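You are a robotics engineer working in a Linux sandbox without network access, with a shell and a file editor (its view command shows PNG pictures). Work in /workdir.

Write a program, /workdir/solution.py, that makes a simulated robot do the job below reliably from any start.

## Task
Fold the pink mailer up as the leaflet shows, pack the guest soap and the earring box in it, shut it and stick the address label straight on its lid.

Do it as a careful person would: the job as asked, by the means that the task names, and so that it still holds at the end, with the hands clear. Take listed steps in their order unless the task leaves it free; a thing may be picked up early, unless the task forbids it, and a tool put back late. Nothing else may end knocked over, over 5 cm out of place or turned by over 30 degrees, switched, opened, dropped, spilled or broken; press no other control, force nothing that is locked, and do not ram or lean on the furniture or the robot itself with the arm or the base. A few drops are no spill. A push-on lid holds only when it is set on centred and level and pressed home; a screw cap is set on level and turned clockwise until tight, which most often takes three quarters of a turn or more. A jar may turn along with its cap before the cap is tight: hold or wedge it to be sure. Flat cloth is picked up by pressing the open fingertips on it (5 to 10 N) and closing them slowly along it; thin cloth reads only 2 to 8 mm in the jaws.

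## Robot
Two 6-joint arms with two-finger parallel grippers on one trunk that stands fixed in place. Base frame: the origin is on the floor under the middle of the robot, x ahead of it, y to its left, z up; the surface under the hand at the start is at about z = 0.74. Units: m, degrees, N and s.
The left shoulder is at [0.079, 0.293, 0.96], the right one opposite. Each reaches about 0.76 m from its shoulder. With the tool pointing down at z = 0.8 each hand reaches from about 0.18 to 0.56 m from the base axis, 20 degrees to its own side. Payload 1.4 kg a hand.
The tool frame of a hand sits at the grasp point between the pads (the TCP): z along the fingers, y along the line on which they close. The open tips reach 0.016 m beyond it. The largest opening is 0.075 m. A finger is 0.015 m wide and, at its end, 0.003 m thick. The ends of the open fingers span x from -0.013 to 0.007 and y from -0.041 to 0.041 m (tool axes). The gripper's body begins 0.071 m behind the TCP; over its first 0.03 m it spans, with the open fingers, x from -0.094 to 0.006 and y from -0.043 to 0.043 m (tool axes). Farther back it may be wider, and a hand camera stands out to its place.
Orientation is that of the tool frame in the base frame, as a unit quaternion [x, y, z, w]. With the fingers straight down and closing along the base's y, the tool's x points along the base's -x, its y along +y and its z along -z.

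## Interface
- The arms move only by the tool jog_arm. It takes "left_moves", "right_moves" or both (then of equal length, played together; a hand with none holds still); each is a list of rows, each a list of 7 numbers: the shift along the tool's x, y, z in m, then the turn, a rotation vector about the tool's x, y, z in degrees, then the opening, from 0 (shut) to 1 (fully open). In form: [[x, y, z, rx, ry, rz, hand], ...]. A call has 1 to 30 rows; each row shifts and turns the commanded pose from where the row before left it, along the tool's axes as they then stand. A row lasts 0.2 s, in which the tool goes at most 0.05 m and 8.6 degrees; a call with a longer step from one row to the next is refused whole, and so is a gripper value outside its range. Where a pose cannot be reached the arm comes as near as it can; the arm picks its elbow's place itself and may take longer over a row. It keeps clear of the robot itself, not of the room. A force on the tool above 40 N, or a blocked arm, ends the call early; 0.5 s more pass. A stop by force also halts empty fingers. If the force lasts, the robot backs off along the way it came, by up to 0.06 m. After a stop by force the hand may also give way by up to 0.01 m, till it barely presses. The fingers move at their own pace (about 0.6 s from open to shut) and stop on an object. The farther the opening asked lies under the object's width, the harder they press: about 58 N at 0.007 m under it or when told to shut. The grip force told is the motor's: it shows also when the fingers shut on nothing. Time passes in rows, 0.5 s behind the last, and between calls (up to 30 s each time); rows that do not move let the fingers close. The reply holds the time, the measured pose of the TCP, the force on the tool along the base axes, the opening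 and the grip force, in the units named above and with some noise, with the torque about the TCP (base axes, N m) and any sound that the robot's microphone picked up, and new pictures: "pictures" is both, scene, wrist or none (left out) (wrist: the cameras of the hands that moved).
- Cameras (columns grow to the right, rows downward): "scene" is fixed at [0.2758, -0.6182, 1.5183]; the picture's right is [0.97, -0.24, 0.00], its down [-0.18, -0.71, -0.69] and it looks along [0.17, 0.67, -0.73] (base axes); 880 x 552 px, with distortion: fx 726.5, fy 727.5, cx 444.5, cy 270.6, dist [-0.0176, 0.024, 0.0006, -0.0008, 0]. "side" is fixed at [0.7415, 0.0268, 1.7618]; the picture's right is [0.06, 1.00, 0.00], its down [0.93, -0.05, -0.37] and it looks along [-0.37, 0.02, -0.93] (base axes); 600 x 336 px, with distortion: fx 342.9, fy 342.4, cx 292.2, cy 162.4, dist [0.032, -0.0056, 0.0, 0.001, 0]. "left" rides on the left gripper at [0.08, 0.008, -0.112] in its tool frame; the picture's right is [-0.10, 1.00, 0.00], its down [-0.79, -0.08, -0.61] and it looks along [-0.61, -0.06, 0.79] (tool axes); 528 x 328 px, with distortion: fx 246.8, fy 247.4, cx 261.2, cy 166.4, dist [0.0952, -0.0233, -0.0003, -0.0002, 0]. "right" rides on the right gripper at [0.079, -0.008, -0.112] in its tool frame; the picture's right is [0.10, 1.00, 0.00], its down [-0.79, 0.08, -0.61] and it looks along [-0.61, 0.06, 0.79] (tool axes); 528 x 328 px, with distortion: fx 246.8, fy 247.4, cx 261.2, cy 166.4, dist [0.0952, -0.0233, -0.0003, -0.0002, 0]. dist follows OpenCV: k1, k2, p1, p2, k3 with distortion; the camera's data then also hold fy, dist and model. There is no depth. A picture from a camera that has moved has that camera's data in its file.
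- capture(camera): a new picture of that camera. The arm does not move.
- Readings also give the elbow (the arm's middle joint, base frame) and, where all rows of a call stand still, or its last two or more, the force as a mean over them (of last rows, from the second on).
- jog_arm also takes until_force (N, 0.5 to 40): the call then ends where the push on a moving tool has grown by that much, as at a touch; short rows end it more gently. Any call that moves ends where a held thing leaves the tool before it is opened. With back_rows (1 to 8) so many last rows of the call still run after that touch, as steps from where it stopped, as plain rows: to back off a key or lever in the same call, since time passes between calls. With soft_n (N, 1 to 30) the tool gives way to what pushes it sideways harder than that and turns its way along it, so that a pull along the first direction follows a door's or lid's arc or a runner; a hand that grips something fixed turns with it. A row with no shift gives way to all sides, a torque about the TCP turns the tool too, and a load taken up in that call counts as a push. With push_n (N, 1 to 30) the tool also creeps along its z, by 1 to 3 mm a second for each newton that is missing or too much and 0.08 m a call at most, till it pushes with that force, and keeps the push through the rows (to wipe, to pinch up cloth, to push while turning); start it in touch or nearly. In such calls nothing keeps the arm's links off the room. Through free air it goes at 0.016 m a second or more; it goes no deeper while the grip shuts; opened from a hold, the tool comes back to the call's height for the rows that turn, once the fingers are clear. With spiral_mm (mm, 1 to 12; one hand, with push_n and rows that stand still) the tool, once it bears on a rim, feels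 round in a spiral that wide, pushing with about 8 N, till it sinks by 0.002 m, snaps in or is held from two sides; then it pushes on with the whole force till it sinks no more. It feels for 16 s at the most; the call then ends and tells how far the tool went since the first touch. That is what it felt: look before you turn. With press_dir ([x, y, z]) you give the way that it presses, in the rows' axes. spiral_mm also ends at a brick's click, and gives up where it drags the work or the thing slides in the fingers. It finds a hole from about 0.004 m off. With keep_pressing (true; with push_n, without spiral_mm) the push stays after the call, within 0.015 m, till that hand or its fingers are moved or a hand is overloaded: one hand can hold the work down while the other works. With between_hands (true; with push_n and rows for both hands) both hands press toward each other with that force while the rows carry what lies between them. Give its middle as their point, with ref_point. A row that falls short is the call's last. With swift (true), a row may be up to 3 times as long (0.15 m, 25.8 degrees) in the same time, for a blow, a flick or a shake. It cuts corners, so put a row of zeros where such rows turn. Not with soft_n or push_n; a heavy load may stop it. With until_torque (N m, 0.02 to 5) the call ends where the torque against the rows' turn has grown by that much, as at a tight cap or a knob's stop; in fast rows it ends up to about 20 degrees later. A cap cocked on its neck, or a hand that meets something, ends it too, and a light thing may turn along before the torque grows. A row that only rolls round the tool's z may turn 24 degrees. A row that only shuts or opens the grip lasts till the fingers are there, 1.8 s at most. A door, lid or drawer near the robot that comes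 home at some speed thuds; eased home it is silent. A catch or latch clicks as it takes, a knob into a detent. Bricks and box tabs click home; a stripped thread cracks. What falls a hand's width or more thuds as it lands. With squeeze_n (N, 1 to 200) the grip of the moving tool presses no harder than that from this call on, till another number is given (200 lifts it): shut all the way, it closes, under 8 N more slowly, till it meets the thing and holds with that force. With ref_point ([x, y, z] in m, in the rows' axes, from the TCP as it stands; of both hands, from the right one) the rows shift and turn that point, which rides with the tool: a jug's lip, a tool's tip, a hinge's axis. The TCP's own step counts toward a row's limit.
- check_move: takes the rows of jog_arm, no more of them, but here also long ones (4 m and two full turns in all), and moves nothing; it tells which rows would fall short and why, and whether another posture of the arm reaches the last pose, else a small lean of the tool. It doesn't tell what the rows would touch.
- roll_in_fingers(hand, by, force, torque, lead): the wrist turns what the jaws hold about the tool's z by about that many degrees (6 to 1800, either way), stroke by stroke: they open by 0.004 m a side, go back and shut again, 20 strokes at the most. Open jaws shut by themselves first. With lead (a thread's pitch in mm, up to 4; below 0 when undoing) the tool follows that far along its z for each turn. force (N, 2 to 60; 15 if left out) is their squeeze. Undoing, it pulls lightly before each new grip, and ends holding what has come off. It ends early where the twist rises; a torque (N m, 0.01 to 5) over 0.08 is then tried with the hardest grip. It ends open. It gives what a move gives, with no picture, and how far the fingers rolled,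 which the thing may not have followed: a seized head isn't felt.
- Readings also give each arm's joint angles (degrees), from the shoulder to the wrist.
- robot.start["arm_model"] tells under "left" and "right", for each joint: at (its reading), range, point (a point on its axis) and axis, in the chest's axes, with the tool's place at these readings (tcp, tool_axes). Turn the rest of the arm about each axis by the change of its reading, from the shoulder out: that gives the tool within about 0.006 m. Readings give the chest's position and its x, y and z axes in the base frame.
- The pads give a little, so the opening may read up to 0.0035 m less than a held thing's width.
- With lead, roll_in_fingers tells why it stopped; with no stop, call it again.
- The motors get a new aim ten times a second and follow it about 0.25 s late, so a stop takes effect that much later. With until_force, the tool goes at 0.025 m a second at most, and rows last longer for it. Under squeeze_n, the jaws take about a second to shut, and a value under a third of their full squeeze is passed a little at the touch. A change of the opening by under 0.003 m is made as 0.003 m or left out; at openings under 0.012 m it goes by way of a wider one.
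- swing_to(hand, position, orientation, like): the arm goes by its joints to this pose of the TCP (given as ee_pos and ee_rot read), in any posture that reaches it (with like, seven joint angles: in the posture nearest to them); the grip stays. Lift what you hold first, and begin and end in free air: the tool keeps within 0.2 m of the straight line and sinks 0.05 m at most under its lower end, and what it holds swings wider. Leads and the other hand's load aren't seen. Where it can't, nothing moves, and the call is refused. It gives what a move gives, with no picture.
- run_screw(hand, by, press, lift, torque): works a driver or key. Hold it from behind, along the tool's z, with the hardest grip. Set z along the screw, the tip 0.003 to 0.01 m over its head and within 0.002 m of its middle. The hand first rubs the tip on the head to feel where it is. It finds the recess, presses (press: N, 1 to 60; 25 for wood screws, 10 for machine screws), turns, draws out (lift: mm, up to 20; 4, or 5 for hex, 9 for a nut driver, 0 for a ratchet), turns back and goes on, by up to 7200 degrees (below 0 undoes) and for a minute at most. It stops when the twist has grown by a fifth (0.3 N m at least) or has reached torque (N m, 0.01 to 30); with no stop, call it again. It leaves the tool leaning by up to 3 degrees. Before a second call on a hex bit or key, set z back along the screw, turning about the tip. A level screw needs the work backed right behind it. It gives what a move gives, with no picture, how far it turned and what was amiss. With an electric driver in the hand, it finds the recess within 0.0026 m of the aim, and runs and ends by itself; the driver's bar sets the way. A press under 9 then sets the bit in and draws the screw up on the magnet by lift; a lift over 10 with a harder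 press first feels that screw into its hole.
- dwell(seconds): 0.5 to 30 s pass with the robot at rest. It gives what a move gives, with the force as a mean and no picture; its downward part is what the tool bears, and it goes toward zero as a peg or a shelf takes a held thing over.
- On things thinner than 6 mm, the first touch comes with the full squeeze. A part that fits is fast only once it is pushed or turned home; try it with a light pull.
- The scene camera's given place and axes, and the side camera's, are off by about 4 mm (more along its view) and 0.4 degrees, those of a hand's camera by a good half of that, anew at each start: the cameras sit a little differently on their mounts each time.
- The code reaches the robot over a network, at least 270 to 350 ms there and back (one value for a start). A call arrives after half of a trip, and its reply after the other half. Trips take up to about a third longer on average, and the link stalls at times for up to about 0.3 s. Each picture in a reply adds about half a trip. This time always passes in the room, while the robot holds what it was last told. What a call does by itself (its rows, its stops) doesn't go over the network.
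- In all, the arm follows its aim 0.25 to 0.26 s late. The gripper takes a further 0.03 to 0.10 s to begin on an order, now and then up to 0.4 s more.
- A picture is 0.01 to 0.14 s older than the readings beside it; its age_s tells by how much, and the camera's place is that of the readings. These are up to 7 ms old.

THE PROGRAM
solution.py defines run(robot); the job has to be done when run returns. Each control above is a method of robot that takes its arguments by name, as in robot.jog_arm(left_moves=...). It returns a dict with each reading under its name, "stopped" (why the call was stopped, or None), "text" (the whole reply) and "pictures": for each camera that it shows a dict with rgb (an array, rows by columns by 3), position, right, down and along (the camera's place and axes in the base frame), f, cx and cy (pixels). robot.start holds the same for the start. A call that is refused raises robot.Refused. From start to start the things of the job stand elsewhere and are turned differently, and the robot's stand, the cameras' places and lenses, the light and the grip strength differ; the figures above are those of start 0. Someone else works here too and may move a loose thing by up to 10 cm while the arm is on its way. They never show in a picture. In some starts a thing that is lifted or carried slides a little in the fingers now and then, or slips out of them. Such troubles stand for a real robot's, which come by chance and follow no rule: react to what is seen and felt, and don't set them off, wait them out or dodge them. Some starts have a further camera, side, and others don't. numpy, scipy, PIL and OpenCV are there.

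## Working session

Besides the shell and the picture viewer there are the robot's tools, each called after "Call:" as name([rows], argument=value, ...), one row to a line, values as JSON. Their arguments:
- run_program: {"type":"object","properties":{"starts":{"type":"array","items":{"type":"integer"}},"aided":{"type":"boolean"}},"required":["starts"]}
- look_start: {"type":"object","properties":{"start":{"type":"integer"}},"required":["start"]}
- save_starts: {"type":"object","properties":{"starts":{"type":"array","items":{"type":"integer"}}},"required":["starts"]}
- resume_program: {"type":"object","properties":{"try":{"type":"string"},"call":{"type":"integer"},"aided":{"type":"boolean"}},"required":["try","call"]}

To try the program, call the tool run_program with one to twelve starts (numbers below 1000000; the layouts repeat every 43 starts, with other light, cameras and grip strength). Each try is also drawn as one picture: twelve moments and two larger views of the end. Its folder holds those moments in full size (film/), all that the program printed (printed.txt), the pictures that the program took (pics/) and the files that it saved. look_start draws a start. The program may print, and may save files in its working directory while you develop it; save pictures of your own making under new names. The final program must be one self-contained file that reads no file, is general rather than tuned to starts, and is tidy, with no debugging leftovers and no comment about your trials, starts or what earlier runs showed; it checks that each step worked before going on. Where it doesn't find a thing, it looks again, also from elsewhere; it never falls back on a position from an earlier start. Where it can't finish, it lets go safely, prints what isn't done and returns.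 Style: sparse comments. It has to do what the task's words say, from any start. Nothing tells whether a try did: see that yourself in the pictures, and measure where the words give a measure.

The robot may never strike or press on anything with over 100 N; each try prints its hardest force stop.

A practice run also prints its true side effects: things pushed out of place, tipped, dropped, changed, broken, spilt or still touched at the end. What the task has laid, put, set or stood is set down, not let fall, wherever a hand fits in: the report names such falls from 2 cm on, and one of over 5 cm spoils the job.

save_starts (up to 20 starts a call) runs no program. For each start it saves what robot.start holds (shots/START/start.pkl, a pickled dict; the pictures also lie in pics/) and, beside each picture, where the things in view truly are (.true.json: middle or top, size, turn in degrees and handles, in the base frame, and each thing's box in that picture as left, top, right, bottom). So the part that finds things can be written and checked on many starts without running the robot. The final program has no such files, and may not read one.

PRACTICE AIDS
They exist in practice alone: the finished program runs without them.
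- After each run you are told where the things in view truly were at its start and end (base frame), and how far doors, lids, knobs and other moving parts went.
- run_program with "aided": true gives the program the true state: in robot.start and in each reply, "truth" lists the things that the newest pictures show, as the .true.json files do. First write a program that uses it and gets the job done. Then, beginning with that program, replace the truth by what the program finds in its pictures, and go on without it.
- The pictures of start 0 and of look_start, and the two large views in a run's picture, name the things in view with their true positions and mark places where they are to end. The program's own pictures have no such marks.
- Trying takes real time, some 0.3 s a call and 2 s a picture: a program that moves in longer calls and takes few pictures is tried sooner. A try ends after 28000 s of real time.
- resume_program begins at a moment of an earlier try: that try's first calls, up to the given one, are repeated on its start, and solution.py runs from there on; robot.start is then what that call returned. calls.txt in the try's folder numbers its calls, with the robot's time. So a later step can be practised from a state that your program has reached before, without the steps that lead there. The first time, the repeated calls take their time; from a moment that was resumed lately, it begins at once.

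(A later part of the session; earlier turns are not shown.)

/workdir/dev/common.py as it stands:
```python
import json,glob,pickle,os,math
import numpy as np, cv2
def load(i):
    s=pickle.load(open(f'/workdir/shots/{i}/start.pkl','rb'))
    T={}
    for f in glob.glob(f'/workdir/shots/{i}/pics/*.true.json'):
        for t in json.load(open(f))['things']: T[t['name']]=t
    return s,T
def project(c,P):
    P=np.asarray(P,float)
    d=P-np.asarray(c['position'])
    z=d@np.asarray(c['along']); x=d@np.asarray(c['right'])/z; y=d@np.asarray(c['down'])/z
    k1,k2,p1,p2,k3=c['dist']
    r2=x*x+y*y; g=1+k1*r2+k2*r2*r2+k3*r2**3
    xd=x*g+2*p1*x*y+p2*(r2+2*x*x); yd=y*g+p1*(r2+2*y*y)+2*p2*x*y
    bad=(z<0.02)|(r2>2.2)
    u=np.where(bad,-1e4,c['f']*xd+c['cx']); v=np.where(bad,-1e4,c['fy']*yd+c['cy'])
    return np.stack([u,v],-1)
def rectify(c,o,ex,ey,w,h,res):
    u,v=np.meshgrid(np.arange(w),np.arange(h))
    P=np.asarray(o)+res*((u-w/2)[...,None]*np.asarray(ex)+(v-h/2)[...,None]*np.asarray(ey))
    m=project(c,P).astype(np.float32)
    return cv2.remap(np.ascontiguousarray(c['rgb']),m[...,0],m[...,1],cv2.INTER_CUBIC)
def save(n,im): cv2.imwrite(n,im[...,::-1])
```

```bash
cd /workdir && cat dev/core.py
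```

```text
import re

import cv2
import numpy as np
from scipy.ndimage import map_coordinates
from scipy.spatial.transform import Rotation

# Lengths are in mm and angles in degrees. The mailer's frame has its origin on the table under
# the middle of the base, X to the right and Y toward the lid.
HANDS = ("left", "right")
OTHER = {"left": "right", "right": "left"}
SIDE = {"left": -1, "right": 1}
TABLE = 740.0
X, Y, Z = np.eye(3)
OPEN = 75.0
CARD = 3.0


class Trouble(Exception):
    pass


class Unreachable(Trouble):
    pass


def vec(*v):
    return np.array(v, float)


def unit(v):
    return np.asarray(v, float) / np.linalg.norm(v)


def sin(a):
    return np.sin(np.radians(a))


def cos(a):
    return np.cos(np.radians(a))


def wrap(a, period=360.0):
    return (a + period / 2) % period - period / 2


def rot(v):
    return cv2.Rodrigues(np.radians(np.asarray(v, float)))[0]


def rotvec(R):
    return np.degrees(cv2.Rodrigues(R)[0].ravel())


def pose(p=(0, 0, 0), R=None):
    T = np.eye(4)
    T[:3, 3] = p
    if R is not None:
        T[:3, :3] = R
    return T


def inv(T):
    return pose(-T[:3, :3].T @ T[:3, 3], T[:3, :3].T)


def at(T, P):
    return np.asarray(P, float) @ T[:3, :3].T + T[:3, 3]


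def about(point, v):
    R = rot(v)
    return pose(point - R @ point, R)


def nudge(x):
    return pose(x[:3], rot(x[3:]))


def offset(T):
    return np.r_[T[:3, 3], rotvec(T[:3, :3])]


def blend(A, B, s):
    R = A[:3, :3] @ rot(s * rotvec(A[:3, :3].T @ B[:3, :3]))
    return pose(A[:3, 3] + s * (B[:3, 3] - A[:3, 3]), R)


def flat_pose(x, y, yaw):
    return pose((x, y, TABLE), rot((0, 0, yaw)))


def yaw_of(T):
    return np.degrees(np.arctan2(T[1, 0], T[0, 0]))


def carried(T):
    """Turns a small shift and turn in T's frame into the same motion in T's parent frame."""
    R = T[:3, :3]
    A = np.zeros((6, 6))
    A[:3, :3] = A[3:, 3:] = R
    A[:3, 3:] = np.cross(T[:3, 3], R.T).T * np.pi / 180
    return A


# ---------------------------------------------------------------- the blank

def make_panels():
    def mirrored(half):
        return half + [(-x, y) for x, y in half[::-1] if x]

    def strip(a, b, ya, yb):
        return [(a, -ya), (b, -yb), (b, yb), (a, ya)]

    panels = {
        "base": (None, None, None, strip(-93.3, 93.3, 51.5, 51.5)),
        "front": ("base", (0, -51.5), -X, mirrored(
            [(0, -102), (7, -105), (10, -112), (90, -112), (90, -51.5)])),
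        "back": ("base", (0, 51.5), X, mirrored([(90, 51.5), (90, 112.4)])),
        "lid": ("back", (0, 112.4), X, mirrored([(82.1, 112.4), (82.1, 212.1)])),
        "tuck": ("lid", (0, 212.1), X, mirrored([(79, 212.1), (79, 250), (74, 262), (62, 267)])),
    }
    ear = [(90, 54), (135, 54), (139, 58), (139, 94), (114, 109), (90, 110)]
    wing = [(82.1, 113), (100, 118), (120, 133), (135, 158), (135, 188), (82.1, 205)]
    for hand, s in SIDE.items():
        for name, parent, x, shape in (
                ("front ear", "front", 90, [(a, -b) for a, b in ear[::-1]]),
                ("back ear", "back", 90, ear),
                ("wing", "lid", 82.1, wing),
                ("wall", "base", 93.3, strip(93.3, 154.3, 52, 52)),
                ("top", hand + " wall", 154.3, strip(154.3, 161.1, 50, 50)),
                ("inner", hand + " top", 161.1, strip(161.1, 221, 48, 46))):
            panels[f"{hand} {name}"] = (parent, (s * x, 0), -s * Y, [(s * a, b) for a, b in shape[::s]])
    return panels


PANELS = make_panels()


def panel_poses(angles):
    T = {}
    for name, (parent, point, axis, _) in PANELS.items():
        if parent is None:
            T[name] = np.eye(4)
        else:
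            T[name] = T[parent] @ about(vec(*point, CARD / 2), axis * angles.get(name, 0.0))
    return T


def panel_rim(shape, step=4.0, trim=3.0):
    P = np.c_[shape, np.full(len(shape), CARD)]
    rim = []
    for a, b in zip(P, np.roll(P, -1, 0)):
        t = unit(b - a)
        rim += [(a + t * s, t, np.cross(t, Z)) for s in np.arange(trim, np.linalg.norm(b - a) - trim + 1, step)]
    return np.array(rim)


def blank_outline():
    shapes = [np.array(panel[3], np.float32) for panel in PANELS.values()]
    rim, owner = [], []
    for name, panel in PANELS.items():
        for point in panel_rim(panel[3]):
            if all(cv2.pointPolygonTest(s, tuple((point[0] + 5 * point[2])[:2]), False) < 0 for s in shapes):
                rim.append(point)
                owner.append(name)
    return np.array(rim), np.array(owner)


OUTLINE, OWNER = blank_outline()

# Silhouette of an open finger (tool frame): its outer edge, then the far edge of its inner face.
FINGER_EDGES = ([(7, 55.3, -38), (7, 49.3, -24), (7, 43.9, -10), (7, 41.7, 4), (7, 40.5, 10)],
                [(-7.8, 37.5, 12), (-18.2, 37.5, 0), (-27, 37.5, -14), (-37.5, 37.5, -30)])
FINGER_END = (5.4, 38.7, 16)
TIP = vec(-1, 0, 16)


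# ---------------------------------------------------------------- pictures

class View:
    def __init__(self, picture):
        self.rgb = np.ascontiguousarray(picture["rgb"])
        axes = np.stack([picture["right"], picture["down"], picture["along"]], 1)
        self.T = pose(1000 * np.asarray(picture["position"]), Rotation.from_matrix(axes).as_matrix())
        self.focal = vec(picture["f"], picture.get("fy", picture["f"]))
        self.centre = vec(picture["cx"], picture["cy"])
        self.dist = list(picture.get("dist", [0.0] * 5))
        self.log = np.log(cv2.GaussianBlur(self.rgb.astype(np.float32), (0, 0), 0.7) + 12)
        self.light = self.log.mean(2)
        self.pink = self.log[..., 2] - self.log[..., 1]
        self.dark = np.percentile(self.light, 80) - 0.65

    def pixels(self, P):
        """Projects points given in the camera's frame."""
        z = np.maximum(P[..., 2], 1e-3)
        x, y = P[..., 0] / z, P[..., 1] / z
        k1, k2, p1, p2, k3 = self.dist
        r2 = np.minimum(x * x + y * y, 2.2)
        g = 1 + r2 * (k1 + r2 * (k2 + r2 * k3))
        u = np.stack([x * g + 2 * p1 * x * y + p2 * (r2 + 2 * x * x),
                      y * g + 2 * p2 * x * y + p1 * (r2 + 2 * y * y)], -1)
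        return np.clip(u * self.focal + self.centre, -1e4, 1e4)

    def project(self, P):
        return self.pixels(at(inv(self.T), P))

    def sample(self, image, u):
        return map_coordinates(image, [u[..., 1], u[..., 0]], order=1, cval=np.nan)

    def from_above(self, image, grid):
        u = self.project(grid).astype(np.float32)
        return cv2.remap(image, u[..., 0], u[..., 1], cv2.INTER_LINEAR, borderValue=(np.nan,) * 4)

    def edges(self, T, rim, reach, fingers=False):
        """Seeks the edge across each rim point (place, tangent, outward). T leads to the camera's frame."""
        Q = at(T, rim[:, 0])
        u = self.pixels(Q)
        n = (self.pixels(at(T, rim[:, 0] + rim[:, 1])) - u)[:, ::-1] * (1, -1)
        n *= np.sign(((self.pixels(at(T, rim[:, 0] + rim[:, 2])) - u) * n).sum(1))[:, None]
        n /= np.linalg.norm(n, axis=1)[:, None] + 1e-9
        s = np.arange(-reach - 2, reach + 2.01, 0.5)
        line = u[:, None] + n[:, None] * s[:, None]
        light = self.sample(self.light, line)
        if fingers:
            level = np.exp(light)
            drop = (level[:, 8:] - level[:, :-8]) / 250 * (light[:, :-8] < self.dark)
        else:
            pink = self.sample(self.pink, line)
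            drop = (pink[:, :-8] - pink[:, 8:]) * (np.minimum(light[:, :-8], light[:, 8:]) > self.dark)
        drop = np.nan_to_num(drop)
        peak = drop.max(1)
        near = abs(np.arange(drop.shape[1]) - drop.argmax(1)[:, None]) < 7
        w = np.clip(drop - 0.6 * peak[:, None], 0, None) * near
        miss = w @ s[4:-4] / (w.sum(1) + 1e-9)
        slope = np.stack([((self.pixels(at(nudge(e * 0.05), Q)) - u) * n).sum(1) / 0.05 for e in np.eye(6)], 1)
        return miss, slope, (peak > 0.17) & (abs(miss) < reach - 0.6)

    def fit(self, T, rim, reaches, spread, fingers=False):
        """Refines T. Returns it, its information matrix in the camera's frame and the points that agree."""
        prior = np.diag(1 / np.asarray(spread, float) ** 2) if np.ndim(spread) == 1 else spread
        T0 = T
        for reach in reaches:
            miss, slope, found = self.edges(T, rim, reach, fingers)
            gone = offset(T @ inv(T0))
            x = np.zeros(6)
            for _ in range(6):
                w = found / (1 + ((miss - slope @ x) / max(reach / 5, 0.5)) ** 2) / max(reach / 4, 1) ** 2
                info = slope.T @ (slope * w[:, None])
                x = np.linalg.solve(info + prior, slope.T @ (w * miss) - prior @ gone)
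            T = nudge(x) @ T
        return T, info, found & (abs(miss - slope @ x) < 1.2)


def finger_rim():
    rim = []
    for edge, outward in zip(FINGER_EDGES, (Y, -Y)):
        edge = np.array(edge, float)
        for a, b in zip(edge[:-1], edge[1:]):
            rim += [(a + s * (b - a), unit(b - a), outward) for s in (0.2, 0.5, 0.8)]
    rim = np.array(rim + [(FINGER_END, Y, Z)] * 3)
    return np.concatenate([rim, rim * (1, -1, 1)])


FINGERS = finger_rim()


# ---------------------------------------------------------------- arms

class Arm:
    JOINTS = [0, 1, 3, 4, 5, 6]
    STIFFNESS = vec(270, 400, 300, 17, 14, 9)

    def __init__(self, model, chest):
        pick = lambda key: np.array(model[key], float)[self.JOINTS]
        self.home, self.limits = pick("at"), pick("range")
        self.points = at(chest, 1000 * pick("point"))
        self.axes = np.array([chest[:3, :3] @ unit(a) for a in pick("axis")])
        axes = Rotation.from_matrix(np.array(model["tool_axes"]).T).as_matrix()
        self.tool = chest @ pose(1000 * np.array(model["tcp"]), axes)
        self.error = np.zeros(6)
        self.mount = np.eye(4)

    def chain(self, q):
        T, points, axes = np.eye(4), [], []
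        for p, a, turn in zip(self.points, self.axes, q - self.home):
            points.append(at(T, p))
            axes.append(T[:3, :3] @ a)
            T = T @ about(p, a * turn)
        return T @ self.tool, np.array(points), np.array(axes)

    def forward(self, q):
        return self.chain(q)[0]

    def guess(self, T):
        wrist = at(T, (-43, 0, -167))[:2] - self.points[0, :2]
        heading = np.degrees(np.arctan2(wrist[1], wrist[0]))
        roll = wrap(np.degrees(np.arctan2(-T[1, 0], -T[0, 0])) - heading)
        sense = np.sign(self.axes[0, 2])
        return vec(sense * heading, 35, 80, 50, 90, -sense * np.clip(roll, -110, 110))

    def solve(self, T, near=None):
        for q in ([] if near is None else [near]) + [self.guess(T)]:
            for _ in range(30):
                C, points, axes = self.chain(q)
                e = np.r_[T[:3, 3] - C[:3, 3], 3 * rotvec(T[:3, :3] @ C[:3, :3].T)]
                if e @ e < 0.003:
                    return q
                J = np.c_[np.radians(np.cross(axes, C[:3, 3] - points)), 3 * axes].T
                dq = np.linalg.solve(J.T @ J + 0.002 * np.eye(6), J.T @ e)
                q = np.clip(q + dq * min(1, 25 / abs(dq).max()), self.limits[:, 0] - 6, self.limits[:, 1] + 6)
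        raise Unreachable("a pose is out of reach")

    def joints_for(self, T, near=None, margin=0.5):
        """The joint readings at which the tool truly is at T."""
        q = self.solve(T, near) - self.error
        if (q < self.limits[:, 0] + margin).any() or (q > self.limits[:, 1] - margin).any():
            raise Unreachable("a pose lies beyond a joint's range")
        return q

    def strain(self, q, force, tip):
        """How far the soft joints' aim has to lead for the tool's tip to push with that force."""
        T, points, axes = self.chain(q + self.error)
        return np.degrees(np.cross(axes, at(T, tip) - points) @ force / 1000 / self.STIFFNESS)

    def truly(self, q, reading):
        return self.forward(q + self.error) @ inv(self.forward(q)) @ reading


class Calibration:
    """Finds each arm's joint errors and camera seat from its pictures of the blank and of its own fingers."""

    def __init__(self, arms):
        self.arms = arms
        self.seat = {h: (np.diag([1 / 2.3 ** 2] * 3 + [1 / 0.3 ** 2] * 3), np.zeros(6)) for h in HANDS}
        self.sights, self.places, self.priors = [], [], []

    def new_place(self, M, spread):
        self.places.append(M)
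        self.priors.append((M, 1 / np.asarray(spread, float) ** 2))

    def add_fingers(self, hand, view, reading):
        T0 = inv(view.T) @ reading
        T, info, good = view.fit(T0, FINGERS, (9, 5, 3), [2.3] * 3 + [0.3] * 3, fingers=True)
        if good.sum() > 20:
            H, b = self.seat[hand]
            self.seat[hand] = (H + info / 8, b + info / 8 @ offset(T0 @ inv(T)))

    def add(self, hand, q, given, T, info):
        floor = carried(pose((0, 0, 130)))
        floor = floor @ np.diag([0.6 ** 2] * 3 + [0.2 ** 2] * 3) @ floor.T
        weight = np.linalg.inv(np.linalg.inv(info / 6 + 1e-6 * np.eye(6)) + floor)
        self.sights.append((hand, q, given, T, weight, len(self.places) - 1))

    def solve(self):
        size = 25 + 3 * len(self.places)
        for turn_no in range(4):
            H, b = np.zeros((size, size)), np.zeros(size)
            for k, hand in enumerate(HANDS):
                arm, (seat, pull) = self.arms[hand], self.seat[hand]
                joints, mount = slice(12 * k, 12 * k + 6), slice(12 * k + 6, 12 * k + 12)
                H[joints, joints] = np.diag(1 / vec(1, 2, 2.5, 3, 3, 3) ** 2)
                b[joints] = -H[joints, joints] @ arm.error
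                H[mount, mount] = seat
                b[mount] = pull - seat @ offset(arm.mount)
            H[24, 24] = 1 / 1.5 ** 2
            b[24] = (TABLE - self.places[0][2, 3]) * H[24, 24]
            for i, (M, (M0, weight)) in enumerate(zip(self.places, self.priors)):
                place = slice(25 + 3 * i, 28 + 3 * i)
                H[place, place] = np.diag(weight)
                b[place] = weight * offset(inv(M) @ M0)[[0, 1, 5]]
            self.misfit = []
            for hand, q, given, T, weight, i in self.sights:
                arm, k = self.arms[hand], HANDS.index(hand)
                C = arm.truly(q, given) @ arm.mount
                _, points, axes = arm.chain(q + arm.error)
                local = carried(inv(C))
                J = np.zeros((6, size))
                J[:, 12 * k:12 * k + 6] = local @ np.c_[np.radians(np.cross(points, axes)), axes].T
                J[:, 12 * k + 6:12 * k + 12] = np.eye(6)
                J[:, [25 + 3 * i, 26 + 3 * i, 27 + 3 * i, 24]] = -carried(inv(C) @ self.places[i])[:, [0, 1, 5, 2]]
                e = offset(inv(C) @ self.places[i] @ inv(T))
                self.misfit.append(e @ weight @ e)
                if turn_no > 1:
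                    weight = weight / (1 + self.misfit[-1] / 25)
                H += J.T @ weight @ J
                b += J.T @ weight @ e
            x = np.linalg.solve(H, b)
            for k, hand in enumerate(HANDS):
                self.arms[hand].error = self.arms[hand].error + x[12 * k:12 * k + 6]
                self.arms[hand].mount = self.arms[hand].mount @ nudge(x[12 * k + 6:12 * k + 12])
            for i, (dx, dy, turn) in enumerate(x[25:].reshape(-1, 3)):
                self.places[i] = self.places[i] @ nudge(vec(dx, dy, x[24], 0, 0, turn))
        self.covariance = np.linalg.inv(H)
        return self.places[-1]


def table_grid(centre, half, cell, height):
    x = np.arange(-half, half + cell / 2, cell)
    gx, gy = np.meshgrid(centre[0] + x, centre[1] + x)
    return np.stack([gx, gy, np.full_like(gx, TABLE + height)], -1)


def card_evidence(view, grid):
    """Per cell of the grid: +1 on pink card, -1 on anything else that is lit, 0 where hidden or unseen."""
    red = view.log[..., 0] - view.log[..., 1]
    card = (view.pink > -0.07) & (red > 0.13)
    image = np.where(view.light > view.dark, np.where(card, 1, -1), 0).astype(np.float32)
    return np.nan_to_num(view.from_above(image, grid))


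def match_blank(evidence, grid, yaws):
    cell = grid[0, 1, 0] - grid[0, 0, 0]
    half = int(300 / cell)
    padded = np.pad(evidence, half).astype(np.float32)
    best = (-np.inf,)
    for yaw in yaws:
        mask = np.zeros((2 * half + 1,) * 2, np.uint8)
        R = rot((0, 0, yaw))[:2, :2]
        for panel in PANELS.values():
            corners = np.array(panel[3]) @ R.T / cell + half
            cv2.fillPoly(mask, [np.round(16 * corners).astype(np.int32)], 1, shift=4)
        ring = cv2.dilate(mask, np.ones((int(40 / cell) | 1,) * 2, np.uint8))
        score = cv2.matchTemplate(padded, 2.0 * mask.astype(np.float32) - ring, cv2.TM_CCORR) / ring.sum()
        j, i = np.unravel_index(score.argmax(), score.shape)
        if score[j, i] > best[0]:
            best = (score[j, i], flat_pose(*grid[j, i, :2], yaw))
    return best


# ---------------------------------------------------------------- moving

def facing(point, body):
    """Tool axes with the fingers along point and the gripper's body, opposite its camera, toward body."""
    z = unit(point)
    x = unit(z * (z @ body) - body)
    return np.c_[x, np.cross(z, x), z]


def leaning(*tilts):
    """The fingers' direction: down, tilted by each (direction, angle)."""
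    return unit(sum((np.asarray(d) * sin(a) / cos(a) for d, a in tilts), -Z))


def finger_tip(R, side, gap, x=-1.0):
    """The end of the inner face of the finger that lies toward side."""
    return vec(x, np.sign(R[:, 1] @ side) * gap / 2, 16)


def placed(M, p, R, tip=TIP):
    return M @ pose(np.asarray(p, float) - R @ tip, R)


class Rig:
    def __init__(self, robot):
        self.robot = robot
        self.reply = robot.start
        axes = Rotation.from_matrix(np.array(self.reply["chest axes"]).T).as_matrix()
        chest = pose(1000 * np.array(self.reply["chest position"]), axes)
        self.arms = {h: Arm(self.reply["arm_model"][h], chest) for h in HANDS}
        self.aim = {h: self.reading(h) for h in HANDS}
        self.gap = {h: OPEN for h in HANDS}
        self.pressing = set()
        self.short = False

    def reading(self, hand):
        return pose(1000 * np.array(self.reply[hand + "_ee_pos"]),
                    Rotation.from_quat(self.reply[hand + "_ee_rot"]).as_matrix())

    def joints(self, hand):
        return np.array(self.reply[hand + "_joint angles"], float)[Arm.JOINTS]

    def width(self, hand):
        return 1000 * self.reply[hand + "_width"]

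    def tool(self, hand):
        return self.arms[hand].truly(self.joints(hand), self.reading(hand))

    def command(self, hand, T, force=(0, 0, 0), tip=TIP):
        arm = self.arms[hand]
        q = arm.joints_for(T, self.joints(hand))
        return arm.forward(q + arm.strain(q, force, tip))

    def reaches(self, hand, *poses):
        try:
            return all(self.arms[hand].joints_for(T, margin=3) is not None for T in poses)
        except Unreachable:
            return False

    def eased(self, hand, T, most=40):
        """T, with the fingers leaning away from the shoulder as far as is needed to reach it."""
        tip = at(T, TIP)
        outward = unit((tip - self.arms[hand].points[0]) * (1, 1, 0))
        for lean in range(0, most + 1, 4):
            leant = about(tip, np.cross(outward, Z) * lean) @ T
            if self.reaches(hand, leant):
                return leant
        raise Unreachable("a place is out of reach")

    def shifted(self, hand, d):
        return pose(d) @ self.aim[hand]

    def play(self, paths, gaps=None, rest=0, pictures="none", **options):
        """Runs rows of commanded poses. Returns why they were stopped, or None."""
        gaps = gaps or {}
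        paths = {h: list(paths.get(h) or [self.aim[h]]) for h in HANDS if h in paths or h in gaps}
        count = max(len(p) for p in [*paths.values(), *map(np.atleast_1d, gaps.values())]) + rest
        pad = lambda items: list(items) + [items[-1]] * (count - len(items))
        paths = {h: pad(p) for h, p in paths.items()}
        gaps = {h: pad(np.atleast_1d(gaps.get(h, self.gap[h]))) for h in paths}
        self.pressing -= set(paths)
        for first in range(0, count, 30):
            part = {h: [self.aim[h]] + p[first:first + 30] for h, p in paths.items()}
            rows = {}
            for h, p in part.items():
                steps = [offset(inv(a) @ b) / (1000, 1000, 1000, 1, 1, 1) for a, b in zip(p, p[1:])]
                rows[h + "_moves"] = [[*map(float, s), float(np.clip(g / OPEN, 0, 1))]
                                      for s, g in zip(steps, gaps[h][first:])]
            shown = pictures if first + 30 >= count else "none"
            self.reply = self.robot.jog_arm(**rows, pictures=shown, **options)
            stopped = self.reply["stopped"]
            short = [str(v) for k, v in self.reply.items() if "out of reach" in k]
            row = re.search(r"row (\d+)", stopped or "".join(short))
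            row = min(int(row.group(1)), count - first, 30) if row else min(count - first, 30)
            for h, p in part.items():
                self.gap[h] = gaps[h][first + row - 1]
                self.aim[h] = p[row]
                if stopped or short:
                    a, b = p[row - 1], p[row]
                    d = b[:3, 3] - a[:3, 3]
                    s = (self.reading(h)[:3, 3] - a[:3, 3]) @ d / max(d @ d, 1e-6)
                    self.aim[h] = pose(a[:3, 3] + s * d, blend(a, b, np.clip(s, 0, 1))[:3, :3])
            if stopped and "row's line" not in stopped:
                self.aim = {h: self.reading(h) for h in HANDS}
                self.pressing.clear()
            if stopped or short:
                return stopped or "short: " + short[0]
        return None

    def line(self, hand, commands, step=35.0, turn=8.0, start=None):
        path, last = [], self.aim[hand] if start is None else start
        for T in commands:
            d = offset(inv(last) @ T)
            n = max(1, int(np.ceil(max(np.linalg.norm(d[:3]) / step, np.linalg.norm(d[3:]) / turn) - 1e-6)))
            path += [blend(last, T, (i + 1) / n) for i in range(n)]
            last = T
        return path

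    def route(self, hand, poses, step=35.0, turn=8.0, start=None):
        return self.line(hand, [self.command(hand, T) for T in poses], step, turn, start)

    def move(self, hand, poses, gap=None, step=35.0, **options):
        return self.play({hand: self.route(hand, poses, step)}, None if gap is None else {hand: gap}, **options)

    def swing(self, hand, T, start=None):
        """Rows to T on which the tool goes straight and the wrist rolls the way that its range allows."""
        arm = self.arms[hand]
        start = self.aim[hand] if start is None else start
        a, b = arm.solve(start, self.joints(hand)), arm.joints_for(T)
        end = arm.forward(b)
        for n in range(1, 80):
            d = offset(inv(start) @ end)
            if n < max(np.linalg.norm(d[:3]) / 45, np.linalg.norm(d[3:]) / 8.3):
                continue
            path = [start] + [arm.forward(a + (b - a) * (i + 1) / n) for i in range(n)]
            for i, P in enumerate(path[1:]):
                P[2, 3] = max(P[2, 3], start[2, 3] + (end[2, 3] - start[2, 3]) * (i + 1) / n - 3)
            steps = np.array([offset(inv(p) @ q) for p, q in zip(path, path[1:])])
            if np.linalg.norm(steps[:, :3], axis=1).max() < 48 and np.linalg.norm(steps[:, 3:], axis=1).max() < 8.5:
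                return path[1:]
        raise Unreachable("no way to a pose")

    def travel(self, hand, poses, height, step=30.0):
        """Rows up to a clear height, across, and down through the poses."""
        rise = height - at(self.tool(hand), TIP)[2]
        path = self.route(hand, [self.eased(hand, pose(Z * rise) @ self.tool(hand))], step) if rise > 8 else []
        above = self.eased(hand, pose(Z * max(0, height - at(poses[0], TIP)[2])) @ poses[0])
        path += self.swing(hand, above, path[-1] if path else None)
        rest = poses[1:] if np.allclose(above, poses[0]) else poses
        return path + self.route(hand, rest, step, start=path[-1])

    def press(self, hand, force, keep=True):
        down = self.reading(hand)[:3, :3].T @ -Z
        before = self.reading(hand)[2, 3]
        stopped = self.play({hand: []}, rest=4, push_n=force, press_dir=[float(v) for v in down], keep_pressing=keep)
        self.aim[hand] = pose(Z * (self.reading(hand)[2, 3] - before)) @ self.aim[hand]
        self.pressing.add(hand)
        return stopped

    def view(self, camera):
        picture = self.reply.get("pictures", {}).get(camera)
        return View(picture if picture is not None else self.robot.capture(camera=camera)["pictures"][camera])

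    def camera(self, hand, view):
        return self.arms[hand].truly(self.joints(hand), view.T) @ self.arms[hand].mount
```

```bash
cd /workdir && cat dev/job.py dev/harness.py solution.py
```

```text
from core import *


def flat_rim(angles):
    T = panel_poses(angles)
    return OUTLINE[[T[name][2, 2] > 0.9999 for name in OWNER]]


class Section:
    """Hand postures in the upright plane across a crease: u runs inward from the crease, z up from the table."""

    def __init__(self, origin, inward, body, side_tilt):
        self.origin, self.inward = vec(*origin, 0), inward
        self.upright = facing(leaning((body, side_tilt)), body)
        self.sense = np.sign(self.upright[:, 1] @ inward)
        self.corner = 5.0 if side_tilt > 8 else -1.0

    def tip(self, gap, finger):
        return vec(self.corner, self.sense * finger * gap / 2, 16)

    def pose(self, M, u, z, tilt, gap, finger):
        R = rot(np.cross(self.inward, Z) * tilt) @ self.upright
        return placed(M, self.origin + u * self.inward + z * Z, R, self.tip(gap, finger))


OUTER, INNER = -1, 1


def polar(angle, radius):
    return -radius * cos(angle), CARD / 2 + radius * sin(angle)


class Job(Rig):
    def __init__(self, robot):
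        super().__init__(robot)
        self.calibration = Calibration(self.arms)
        self.angles = {}
        self.M = None

    def find_blank(self):
        view = self.view("scene")
        grid = table_grid((430, 0), 400, 8, CARD)
        _, M = match_blank(card_evidence(view, grid), grid, range(0, 360, 6))
        T, _, _ = view.fit(inv(view.T) @ M, OUTLINE, (12, 7, 4, 3), [30] * 3 + [2] * 3)
        M = view.T @ T
        ray = M[:3, 3] - view.T[:3, 3]
        self.M = flat_pose(*(M[:3, 3] + ray * (TABLE - M[2, 3]) / ray[2] / 2)[:2], yaw_of(M))
        self.calibration.new_place(self.M, (7, 7, 0.6))

    def sight(self, hand, rough=False):
        """Adds a hand's picture of the flat parts of the blank to the calibration."""
        view = self.view(hand)
        given = view.T
        if self.width(hand) > OPEN - 1:
            self.calibration.add_fingers(hand, view, self.reading(hand))
        view.T, M, rim = self.camera(hand, view), self.M, flat_rim(self.angles)
        if rough:
            grid = table_grid(M[:2, 3], 330, 5, CARD)
            _, M = match_blank(card_evidence(view, grid), grid, yaw_of(M) + np.arange(-12, 13, 3))
        reaches = (22, 14, 8, 5, 3, 3) if rough else (12, 7, 4, 3)
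        T, info, good = view.fit(inv(view.T) @ M, rim, reaches, [25] * 3 + [5] * 3)
        self.robot.say('  sight', hand, good.sum(), offset(inv(self.M) @ view.T @ T))
        if good.sum() > 40:
            self.calibration.add(hand, self.joints(hand), given, T, info)

    def calibrate(self):
        for k, (p, lean, body) in enumerate((
                ((170, -40, 170), [], (-0.8, 0.6)),
                ((175, 40, 110), [(-X, 15)], (-1, -0.4)),
                ((120, -110, 110), [(-X, 30)], (0, 1)),
                ((175, -20, 100), [(Y, 30)], (-1, 0.1)))):
            paths = {}
            for h, s in SIDE.items():
                flip = vec(s, 1, 1)
                R = facing(leaning(*lean) * flip, vec(*body, 0) * flip)
                paths[h] = self.travel(h, [self.eased(h, placed(flat_pose(*self.M[:2, 3], -90), p * flip, R))], TABLE + 100)
            self.play(paths, rest=1, pictures="wrist")
            for h in HANDS:
                self.sight(h, rough=k == 0)
            self.M = self.calibration.solve()
        self.robot.say('  cal', *[f'{a.error} {offset(a.mount)}' for a in self.arms.values()], np.array(self.calibration.misfit), self.M[:3, 3])

    def locate(self):
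        pass

    def trace(self, hand, section, finger, keys, step=10.0, turn=7.5):
        """Rows and openings through the keys (u, z, tilt, gap[, downward force]), the first being the present one."""
        keys = np.array([(*key, 0)[:5] for key in keys], float)
        path, gaps = [], []
        for a, b in zip(keys, keys[1:]):
            count = max(1, int(np.ceil(max(np.linalg.norm((b - a)[:2]) / step, abs(b - a)[2] / turn,
                                           abs(b - a)[3] / 2 / step) - 1e-6)))
            for i in range(count):
                *key, force = a + (b - a) * (i + 1) / count
                T = self.command(hand, section.pose(self.M, *key, finger), -Z * force, section.tip(key[3], finger))
                rows = self.line(hand, [T], 45, 8.4, path[-1] if path else None)
                path, gaps = path + rows, gaps + [key[3]] * len(rows)
        return path, gaps

    def follow(self, hand, section, finger, keys, step=10.0, **options):
        path, gaps = self.trace(hand, section, finger, keys, step)
        return self.play({hand: path}, {hand: [self.gap[hand]] + gaps}, **options)

    def pinch_up(self, hand, section, length, roll=40, squeeze=6, force=11):
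        """One fingertip pins the card beyond the crease, the other takes the flap by its edge and lifts it."""
        u = min(OPEN - length - 7, 14)
        gap = length + u + 7
        self.play({hand: self.travel(hand, [section.pose(self.M, u, 14, 2, gap, INNER)], TABLE + 90)}, {hand: gap})
        T = section.pose(self.M, u, CARD, 2, gap, INNER)
        self.play({hand: self.line(hand, [self.command(hand, T, -Z * f, section.tip(0, 0)) for f in (0, force)], 7)})
        self.play({}, {hand: 0}, rest=3, squeeze_n=squeeze)
        gap = self.width(hand)
        u, z = (at(inv(self.M) @ self.tool(hand), section.tip(gap, INNER)) - section.origin) @ np.c_[section.inward, Z]
        path, _ = self.trace(hand, section, INNER, [(u, z, 2, gap, force), (u, z, -roll, gap, force)], turn=6)
        self.play({hand: path}, pictures="wrist")
        path, _ = self.trace(hand, section, INNER, [(u, z, -roll, gap), (u, z + 1, -roll, gap), (u, z + 40, -roll, gap)], 20)
        self.play({hand: path}, {hand: OPEN}, squeeze_n=200)

    def pin(self, hand, p, force=8, tilt=30):
        s = SIDE[hand]
        T = self.eased(hand, placed(self.M, (*p, 5), facing(leaning((-s * X, tilt), (Y, 12)), -s * X)))
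        path = self.travel(hand, [pose(Z * 10) @ T], TABLE + 90, 25)
        return path + self.line(hand, [self.command(hand, T, -Z * f) for f in (0, force)], 6, start=path[-1])

    def overfold(self, hand, section, length, pin, tilt=38, gap=30.0):
        other = OTHER[hand]
        start = (-length - 9, 4, tilt, gap)
        paths = {hand: self.travel(hand, [section.pose(self.M, *start, OUTER)], TABLE + 80, 20), other: self.pin(other, pin)}
        self.play(paths, {hand: gap, other: 0}, pictures="wrist")
        r = 0.68 * length
        arc = [(-length + 4, 4), polar(20, length - 7), polar(45, r + 3)] + [polar(a, r) for a in range(60, 166, 15)]
        self.follow(hand, section, OUTER, [start] + [(*p, tilt, gap) for p in arc] + [(r, 2 * CARD, tilt, gap, 4)], 11, pictures="wrist")
        back = [polar(a, r) for a in range(165, 70, -15)] + [polar(70, length + 20)]
        self.follow(hand, section, OUTER, [(r, 2 * CARD, tilt, gap)] + [(*p, tilt, gap) for p in back], 16, pictures="wrist")

    def away(self, hand):
        s = SIDE[hand]
        T = placed(flat_pose(*self.M[:2, 3], -90), (s * 230, -50, 150), facing(-Z, vec(-s, 1, 0)))
        return self.travel(hand, [self.eased(hand, T)], TABLE + 110)

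    def fold_back_ear(self, hand, **kw):
        s = SIDE[hand]
        section = Section((s * 90, 76), -s * X, Y, 20)
        self.play({OTHER[hand]: self.away(OTHER[hand])})
        self.pinch_up(hand, section, 49, **kw)
        self.locate()
        self.overfold(hand, section, 49, (-s * 130, 20))

    def fold_front(self, hand, **kw):
        s = SIDE[hand]
        section = Section((s * 35, -51.5), Y, -s * X, 25)
        self.play({OTHER[hand]: self.away(OTHER[hand])})
        self.pinch_up(hand, section, 60.5, **kw)
        self.locate()
        self.overfold(hand, section, 60.5, (-s * 135, 20))
"dev only: logging proxy, offline stand-in, clearance model"
import sys,os,time,pickle,glob,traceback; sys.path.insert(0,'/workdir/dev')
from core import *
import common
np.set_printoptions(suppress=True,precision=1,linewidth=220)
AB={'front wall':'front','back wall':'back','lid':'lid','tuck flap':'tuck'}
for h in HANDS:
    for a,b in (('front ear','front ear'),('back ear','back ear'),('lid wing','wing'),('outer wall','wall'),('wall top','top'),('inner wall','inner')): AB[f'{h} {a}']=f'{h} {b}'
short=lambda n:''.join(w[0] for w in n.split()).upper() if ' ' in n else n[0].upper()
def startno():
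    m=re.search(r'start(\d+)',os.getcwd()); return int(m.group(1)) if m else 20
def truth_of(r):
    A={};M=None;O={}
    for t in r.get('truth') or []:
        n=t['name']
        if n=='pink mailer': M=t
        elif n.startswith('pink mailer ') and 'now' in t: A[AB.get(n[12:],n[12:])]=t['now']
        else: O[n]=t
    return M,A,O
def capsules(arm,q,gap):
    T,P,ax=arm.chain(q); C=[]; g=gap/2
    t=lambda *p:at(T,p)
    for s in (1,-1):
        C+=[('tip',t(-1,s*(g+2),12),t(-8,s*(g+4),-12),4),('finger',t(-8,s*(g+5),-15),t(-15,s*(g+10),-62),13),('finger',t(-18,s*(g+4),-15),t(-62,s*(g+8),-66),10)]
        C+=[('body',t(-16,s*24,-93),t(-72,s*24,-93),24)]
    C+=[('cam',t(80,0,-112),t(88,0,-124),20),('stalk',t(0,0,-125),t(80,0,-122),8),('motor',t(-43,0,-115),P[5],33),('j5',P[5],P[4],36),('j4',P[4],P[3],38),('fore',P[3],P[2],36),('upper',P[2],P[1],40)]
    return C
def segd(a,b,c,d):
    s=np.linspace(0,1,12)[:,None]; P=a+(b-a)*s; e=d-c; u=np.clip((P-c)@e/(e@e+1e-9),0,1); return np.linalg.norm(P-c-u[:,None]*e,axis=1).min()
def clearance(arms,q,gap):
    L,R=[capsules(arms[h],q[h],gap[h]) for h in HANDS]
    return min((round(segd(a[1],a[2],b[1],b[2])-a[3]-b[3]),a[0],b[0]) for a in L for b in R)
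class Proxy:
    def __init__(s,robot,n0=0):
        s.rb=robot; s.start=robot.start; s.Refused=robot.Refused; s.n=n0; s.log=[]; s.f=open('log.txt','w'); s.job=None; s.t0=time.time(); s.M=None; s.A={}; s.last=robot.start; s.states={}
        s.log.append(dict(robot.start,n=n0,tag='start',M=None))
    def say(s,*a): print(*a,file=s.f,flush=True)
    def __getattr__(s,name):
        def call(**k):
            s.snap()
            r=getattr(s.rb,name)(**k); s.n+=1; s.note(name,r,k); return r
        return call
    def snap(s):
        j=s.job
        if j is not None:
            try: s.states[s.n]=pickle.dumps({k:v for k,v in j.__dict__.items() if k not in('robot','reply')})
            except Exception as e: pass
    def note(s,name,r,k):
        st=[f for f in traceback.extract_stack() if not f.filename.endswith('harness.py') and f.name not in('play','move','<module>','run','<lambda>','view','_run_code','_run_module_code','run_path','_run_module_as_main')]
        tag=f'{st[-1].name}:{st[-1].lineno}' if st else ''
        if 'left_ee_pos' in r: s.last=r
        M,A,O=truth_of(r); s.A.update(A); j=s.job; out=[f"{s.n} {s.last['clock']:.0f}s {tag}"]; Mj=getattr(j,'M',None)
        if j is not None and Mj is not None and name!='capture':
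            keep=j.reply; j.reply=s.last
            for h in HANDS:
                if h+'_moves' in k or name!='jog_arm':
                    out.append(f"{h[0]}{at(inv(Mj)@j.tool(h),TIP)} F{np.round(Mj[:3,:3].T@np.array(s.last[h+'_contact_force'])).astype(int)} w{j.width(h):.1f}")
            j.reply=keep
        if M is not None and Mj is not None:
            d=inv(Mj)@flat_pose(1000*M['centre'][0],1000*M['centre'][1],M['yaw']); out.append(f"M({d[0,3]:.0f},{d[1,3]:.0f},{yaw_of(d):.0f}"+(f",t{M['tilt']})" if M['tilt'] else ')'))
        out.append(' '.join(f"{short(n)}={v:.0f}" for n,v in sorted(A.items()) if abs(v)>0.7))
        if r.get('stopped'): out.append('STOP '+r['stopped'][11:75])
        for key,v in r.items():
            if 'reach' in key or 'sound' in key or 'hits' in key or 'microphone' in key: out.append(f'!! {key[:22]}: {str(v)[:150]}')
        s.say(*out); s.log.append(dict({**s.last,'pictures':{}},**r,n=s.n,tag=tag,M=Mj,wall=time.time()-s.t0,kw=k,A=dict(s.A)))
    def close(s):
        s.snap(); s.say('wall',round(time.time()-s.t0)); pickle.dump(s.log,open('log.pkl','wb')); pickle.dump(s.states,open('states.pkl','wb'))
def runjob(robot,cls,script,resume=None):
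    p=Proxy(robot,resume[1] if resume else 0)
    if resume:
        j=cls.__new__(cls); j.__dict__.update(pickle.loads(pickle.load(open(f'/workdir/runs/{resume[0]}/states.pkl','rb'))[resume[1]])); j.robot=p; j.reply=robot.start
        if 'left_ee_pos' not in j.reply: j.reply=p.last=[e for e in pickle.load(open(f'/workdir/runs/{resume[0]}/log.pkl','rb')) if e['n']==resume[1]][0]
    else: j=cls(p)
    p.job=j
    if isinstance(robot,Fake): cls.sight=lambda *a,**k:None
    try: script(j)
    except Exception:
        p.say(traceback.format_exc()[-900:])
        if isinstance(robot,Fake): traceback.print_exc()
    p.close()
class Fake:
    "arms follow the rows exactly; reports reach and arm-arm clearance"
    class Refused(Exception): pass
    def __init__(s,start,resume=None):
        st,T=common.load(start); s.start=dict(st); s.pics=st['pictures']; rig=Rig(s); s.arms=rig.arms; s.T=dict(rig.aim); s.n=0
        if resume:
            s.start=dict([e for e in pickle.load(open(f'/workdir/runs/{resume[0]}/log.pkl','rb')) if e['n']==resume[1]][0]); s.n=resume[1]
            S=pickle.loads(pickle.load(open(f'/workdir/runs/{resume[0]}/states.pkl','rb'))[resume[1]]); s.T=dict(S['aim']); s.arms=S['arms']
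        s.r={k:v for k,v in s.start.items() if k.startswith(HANDS) and 'reach' not in k}; s.r.update(clock=0,pictures={},stopped=None); s.trace=[]
    def jog_arm(s,**k):
        r=dict(s.r); s.n+=1; n=max(len(k.get(h+'_moves',[])) for h in HANDS); q={h:np.array(r[h+'_joint angles'])[Arm.JOINTS] for h in HANDS}; worst=(999,); assert 0<n<=30
        for i in range(n):
            for h in HANDS:
                if h+'_moves' not in k: continue
                row=np.array(k[h+'_moves'][i]); assert np.linalg.norm(row[:3])<=0.05 and (np.linalg.norm(row[3:6])<=8.6),row
                s.T[h]=s.T[h]@nudge(row[:6]*[1000,1000,1000,1,1,1]); r[h+'_width']=row[6]*0.075
                try: q[h]=s.arms[h].joints_for(s.T[h],q[h],-0.3) if not s.arms[h].error.any() else s.arms[h].solve(s.T[h],q[h])
                except Unreachable: print('SHORT',s.n,i,h,q[h])
            gap={h:r[h+'_width']*1000 for h in HANDS}; worst=min(worst,clearance(s.arms,q,gap)+(i,)); s.trace.append((s.n,dict(q),gap))
        if worst[0]<60: print('call',s.n,'clearance',worst)
        for h in HANDS: r[h+'_joint angles']=np.insert(q[h],2,0); r[h+'_ee_pos']=s.T[h][:3,3]/1000; r[h+'_ee_rot']=Rotation.from_matrix(s.T[h][:3,:3]).as_quat()
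        r['clock']+=0.2*n+0.9; s.r=r; return r
    def capture(s,camera): return {'pictures':{camera:s.pics.get(camera,s.pics['scene'])}}
    def dwell(s,seconds): return s.r
def true_M(j):
    M,_,_=truth_of(j.reply)
    return None if M is None else flat_pose(1000*M['centre'][0],1000*M['centre'][1],M['yaw'])
class Aided:
    "locate() from the truth, shifted as the calibration saw it"
    def lock(j):
        T=true_M(j); j.bias=np.eye(4) if T is None else j.M@inv(T)
    def locate(j,*a,**k):
        if true_M(j) is not None: j.M=j.bias@true_M(j)
import sys; sys.path.insert(0,'/workdir/dev')
from harness import *
from job import *
RES=None
class J(Aided,Job): pass
def script(j):
    j.find_blank(); j.calibrate(); j.lock()
    kw=dict(zip(('squeeze','force'),{20:(6,11),18:(4,11),61:(6,16),63:(9,16)}[startno()]))
    j.fold_back_ear('left',**kw); j.locate(); j.fold_front('left',**kw); j.locate()
    j.play({'left':j.away('left')})
    j.pinch_up('right',Section((161.1,0),-X,Y,20),60,**kw)
def run(robot): runjob(robot,J,script,RES)
```

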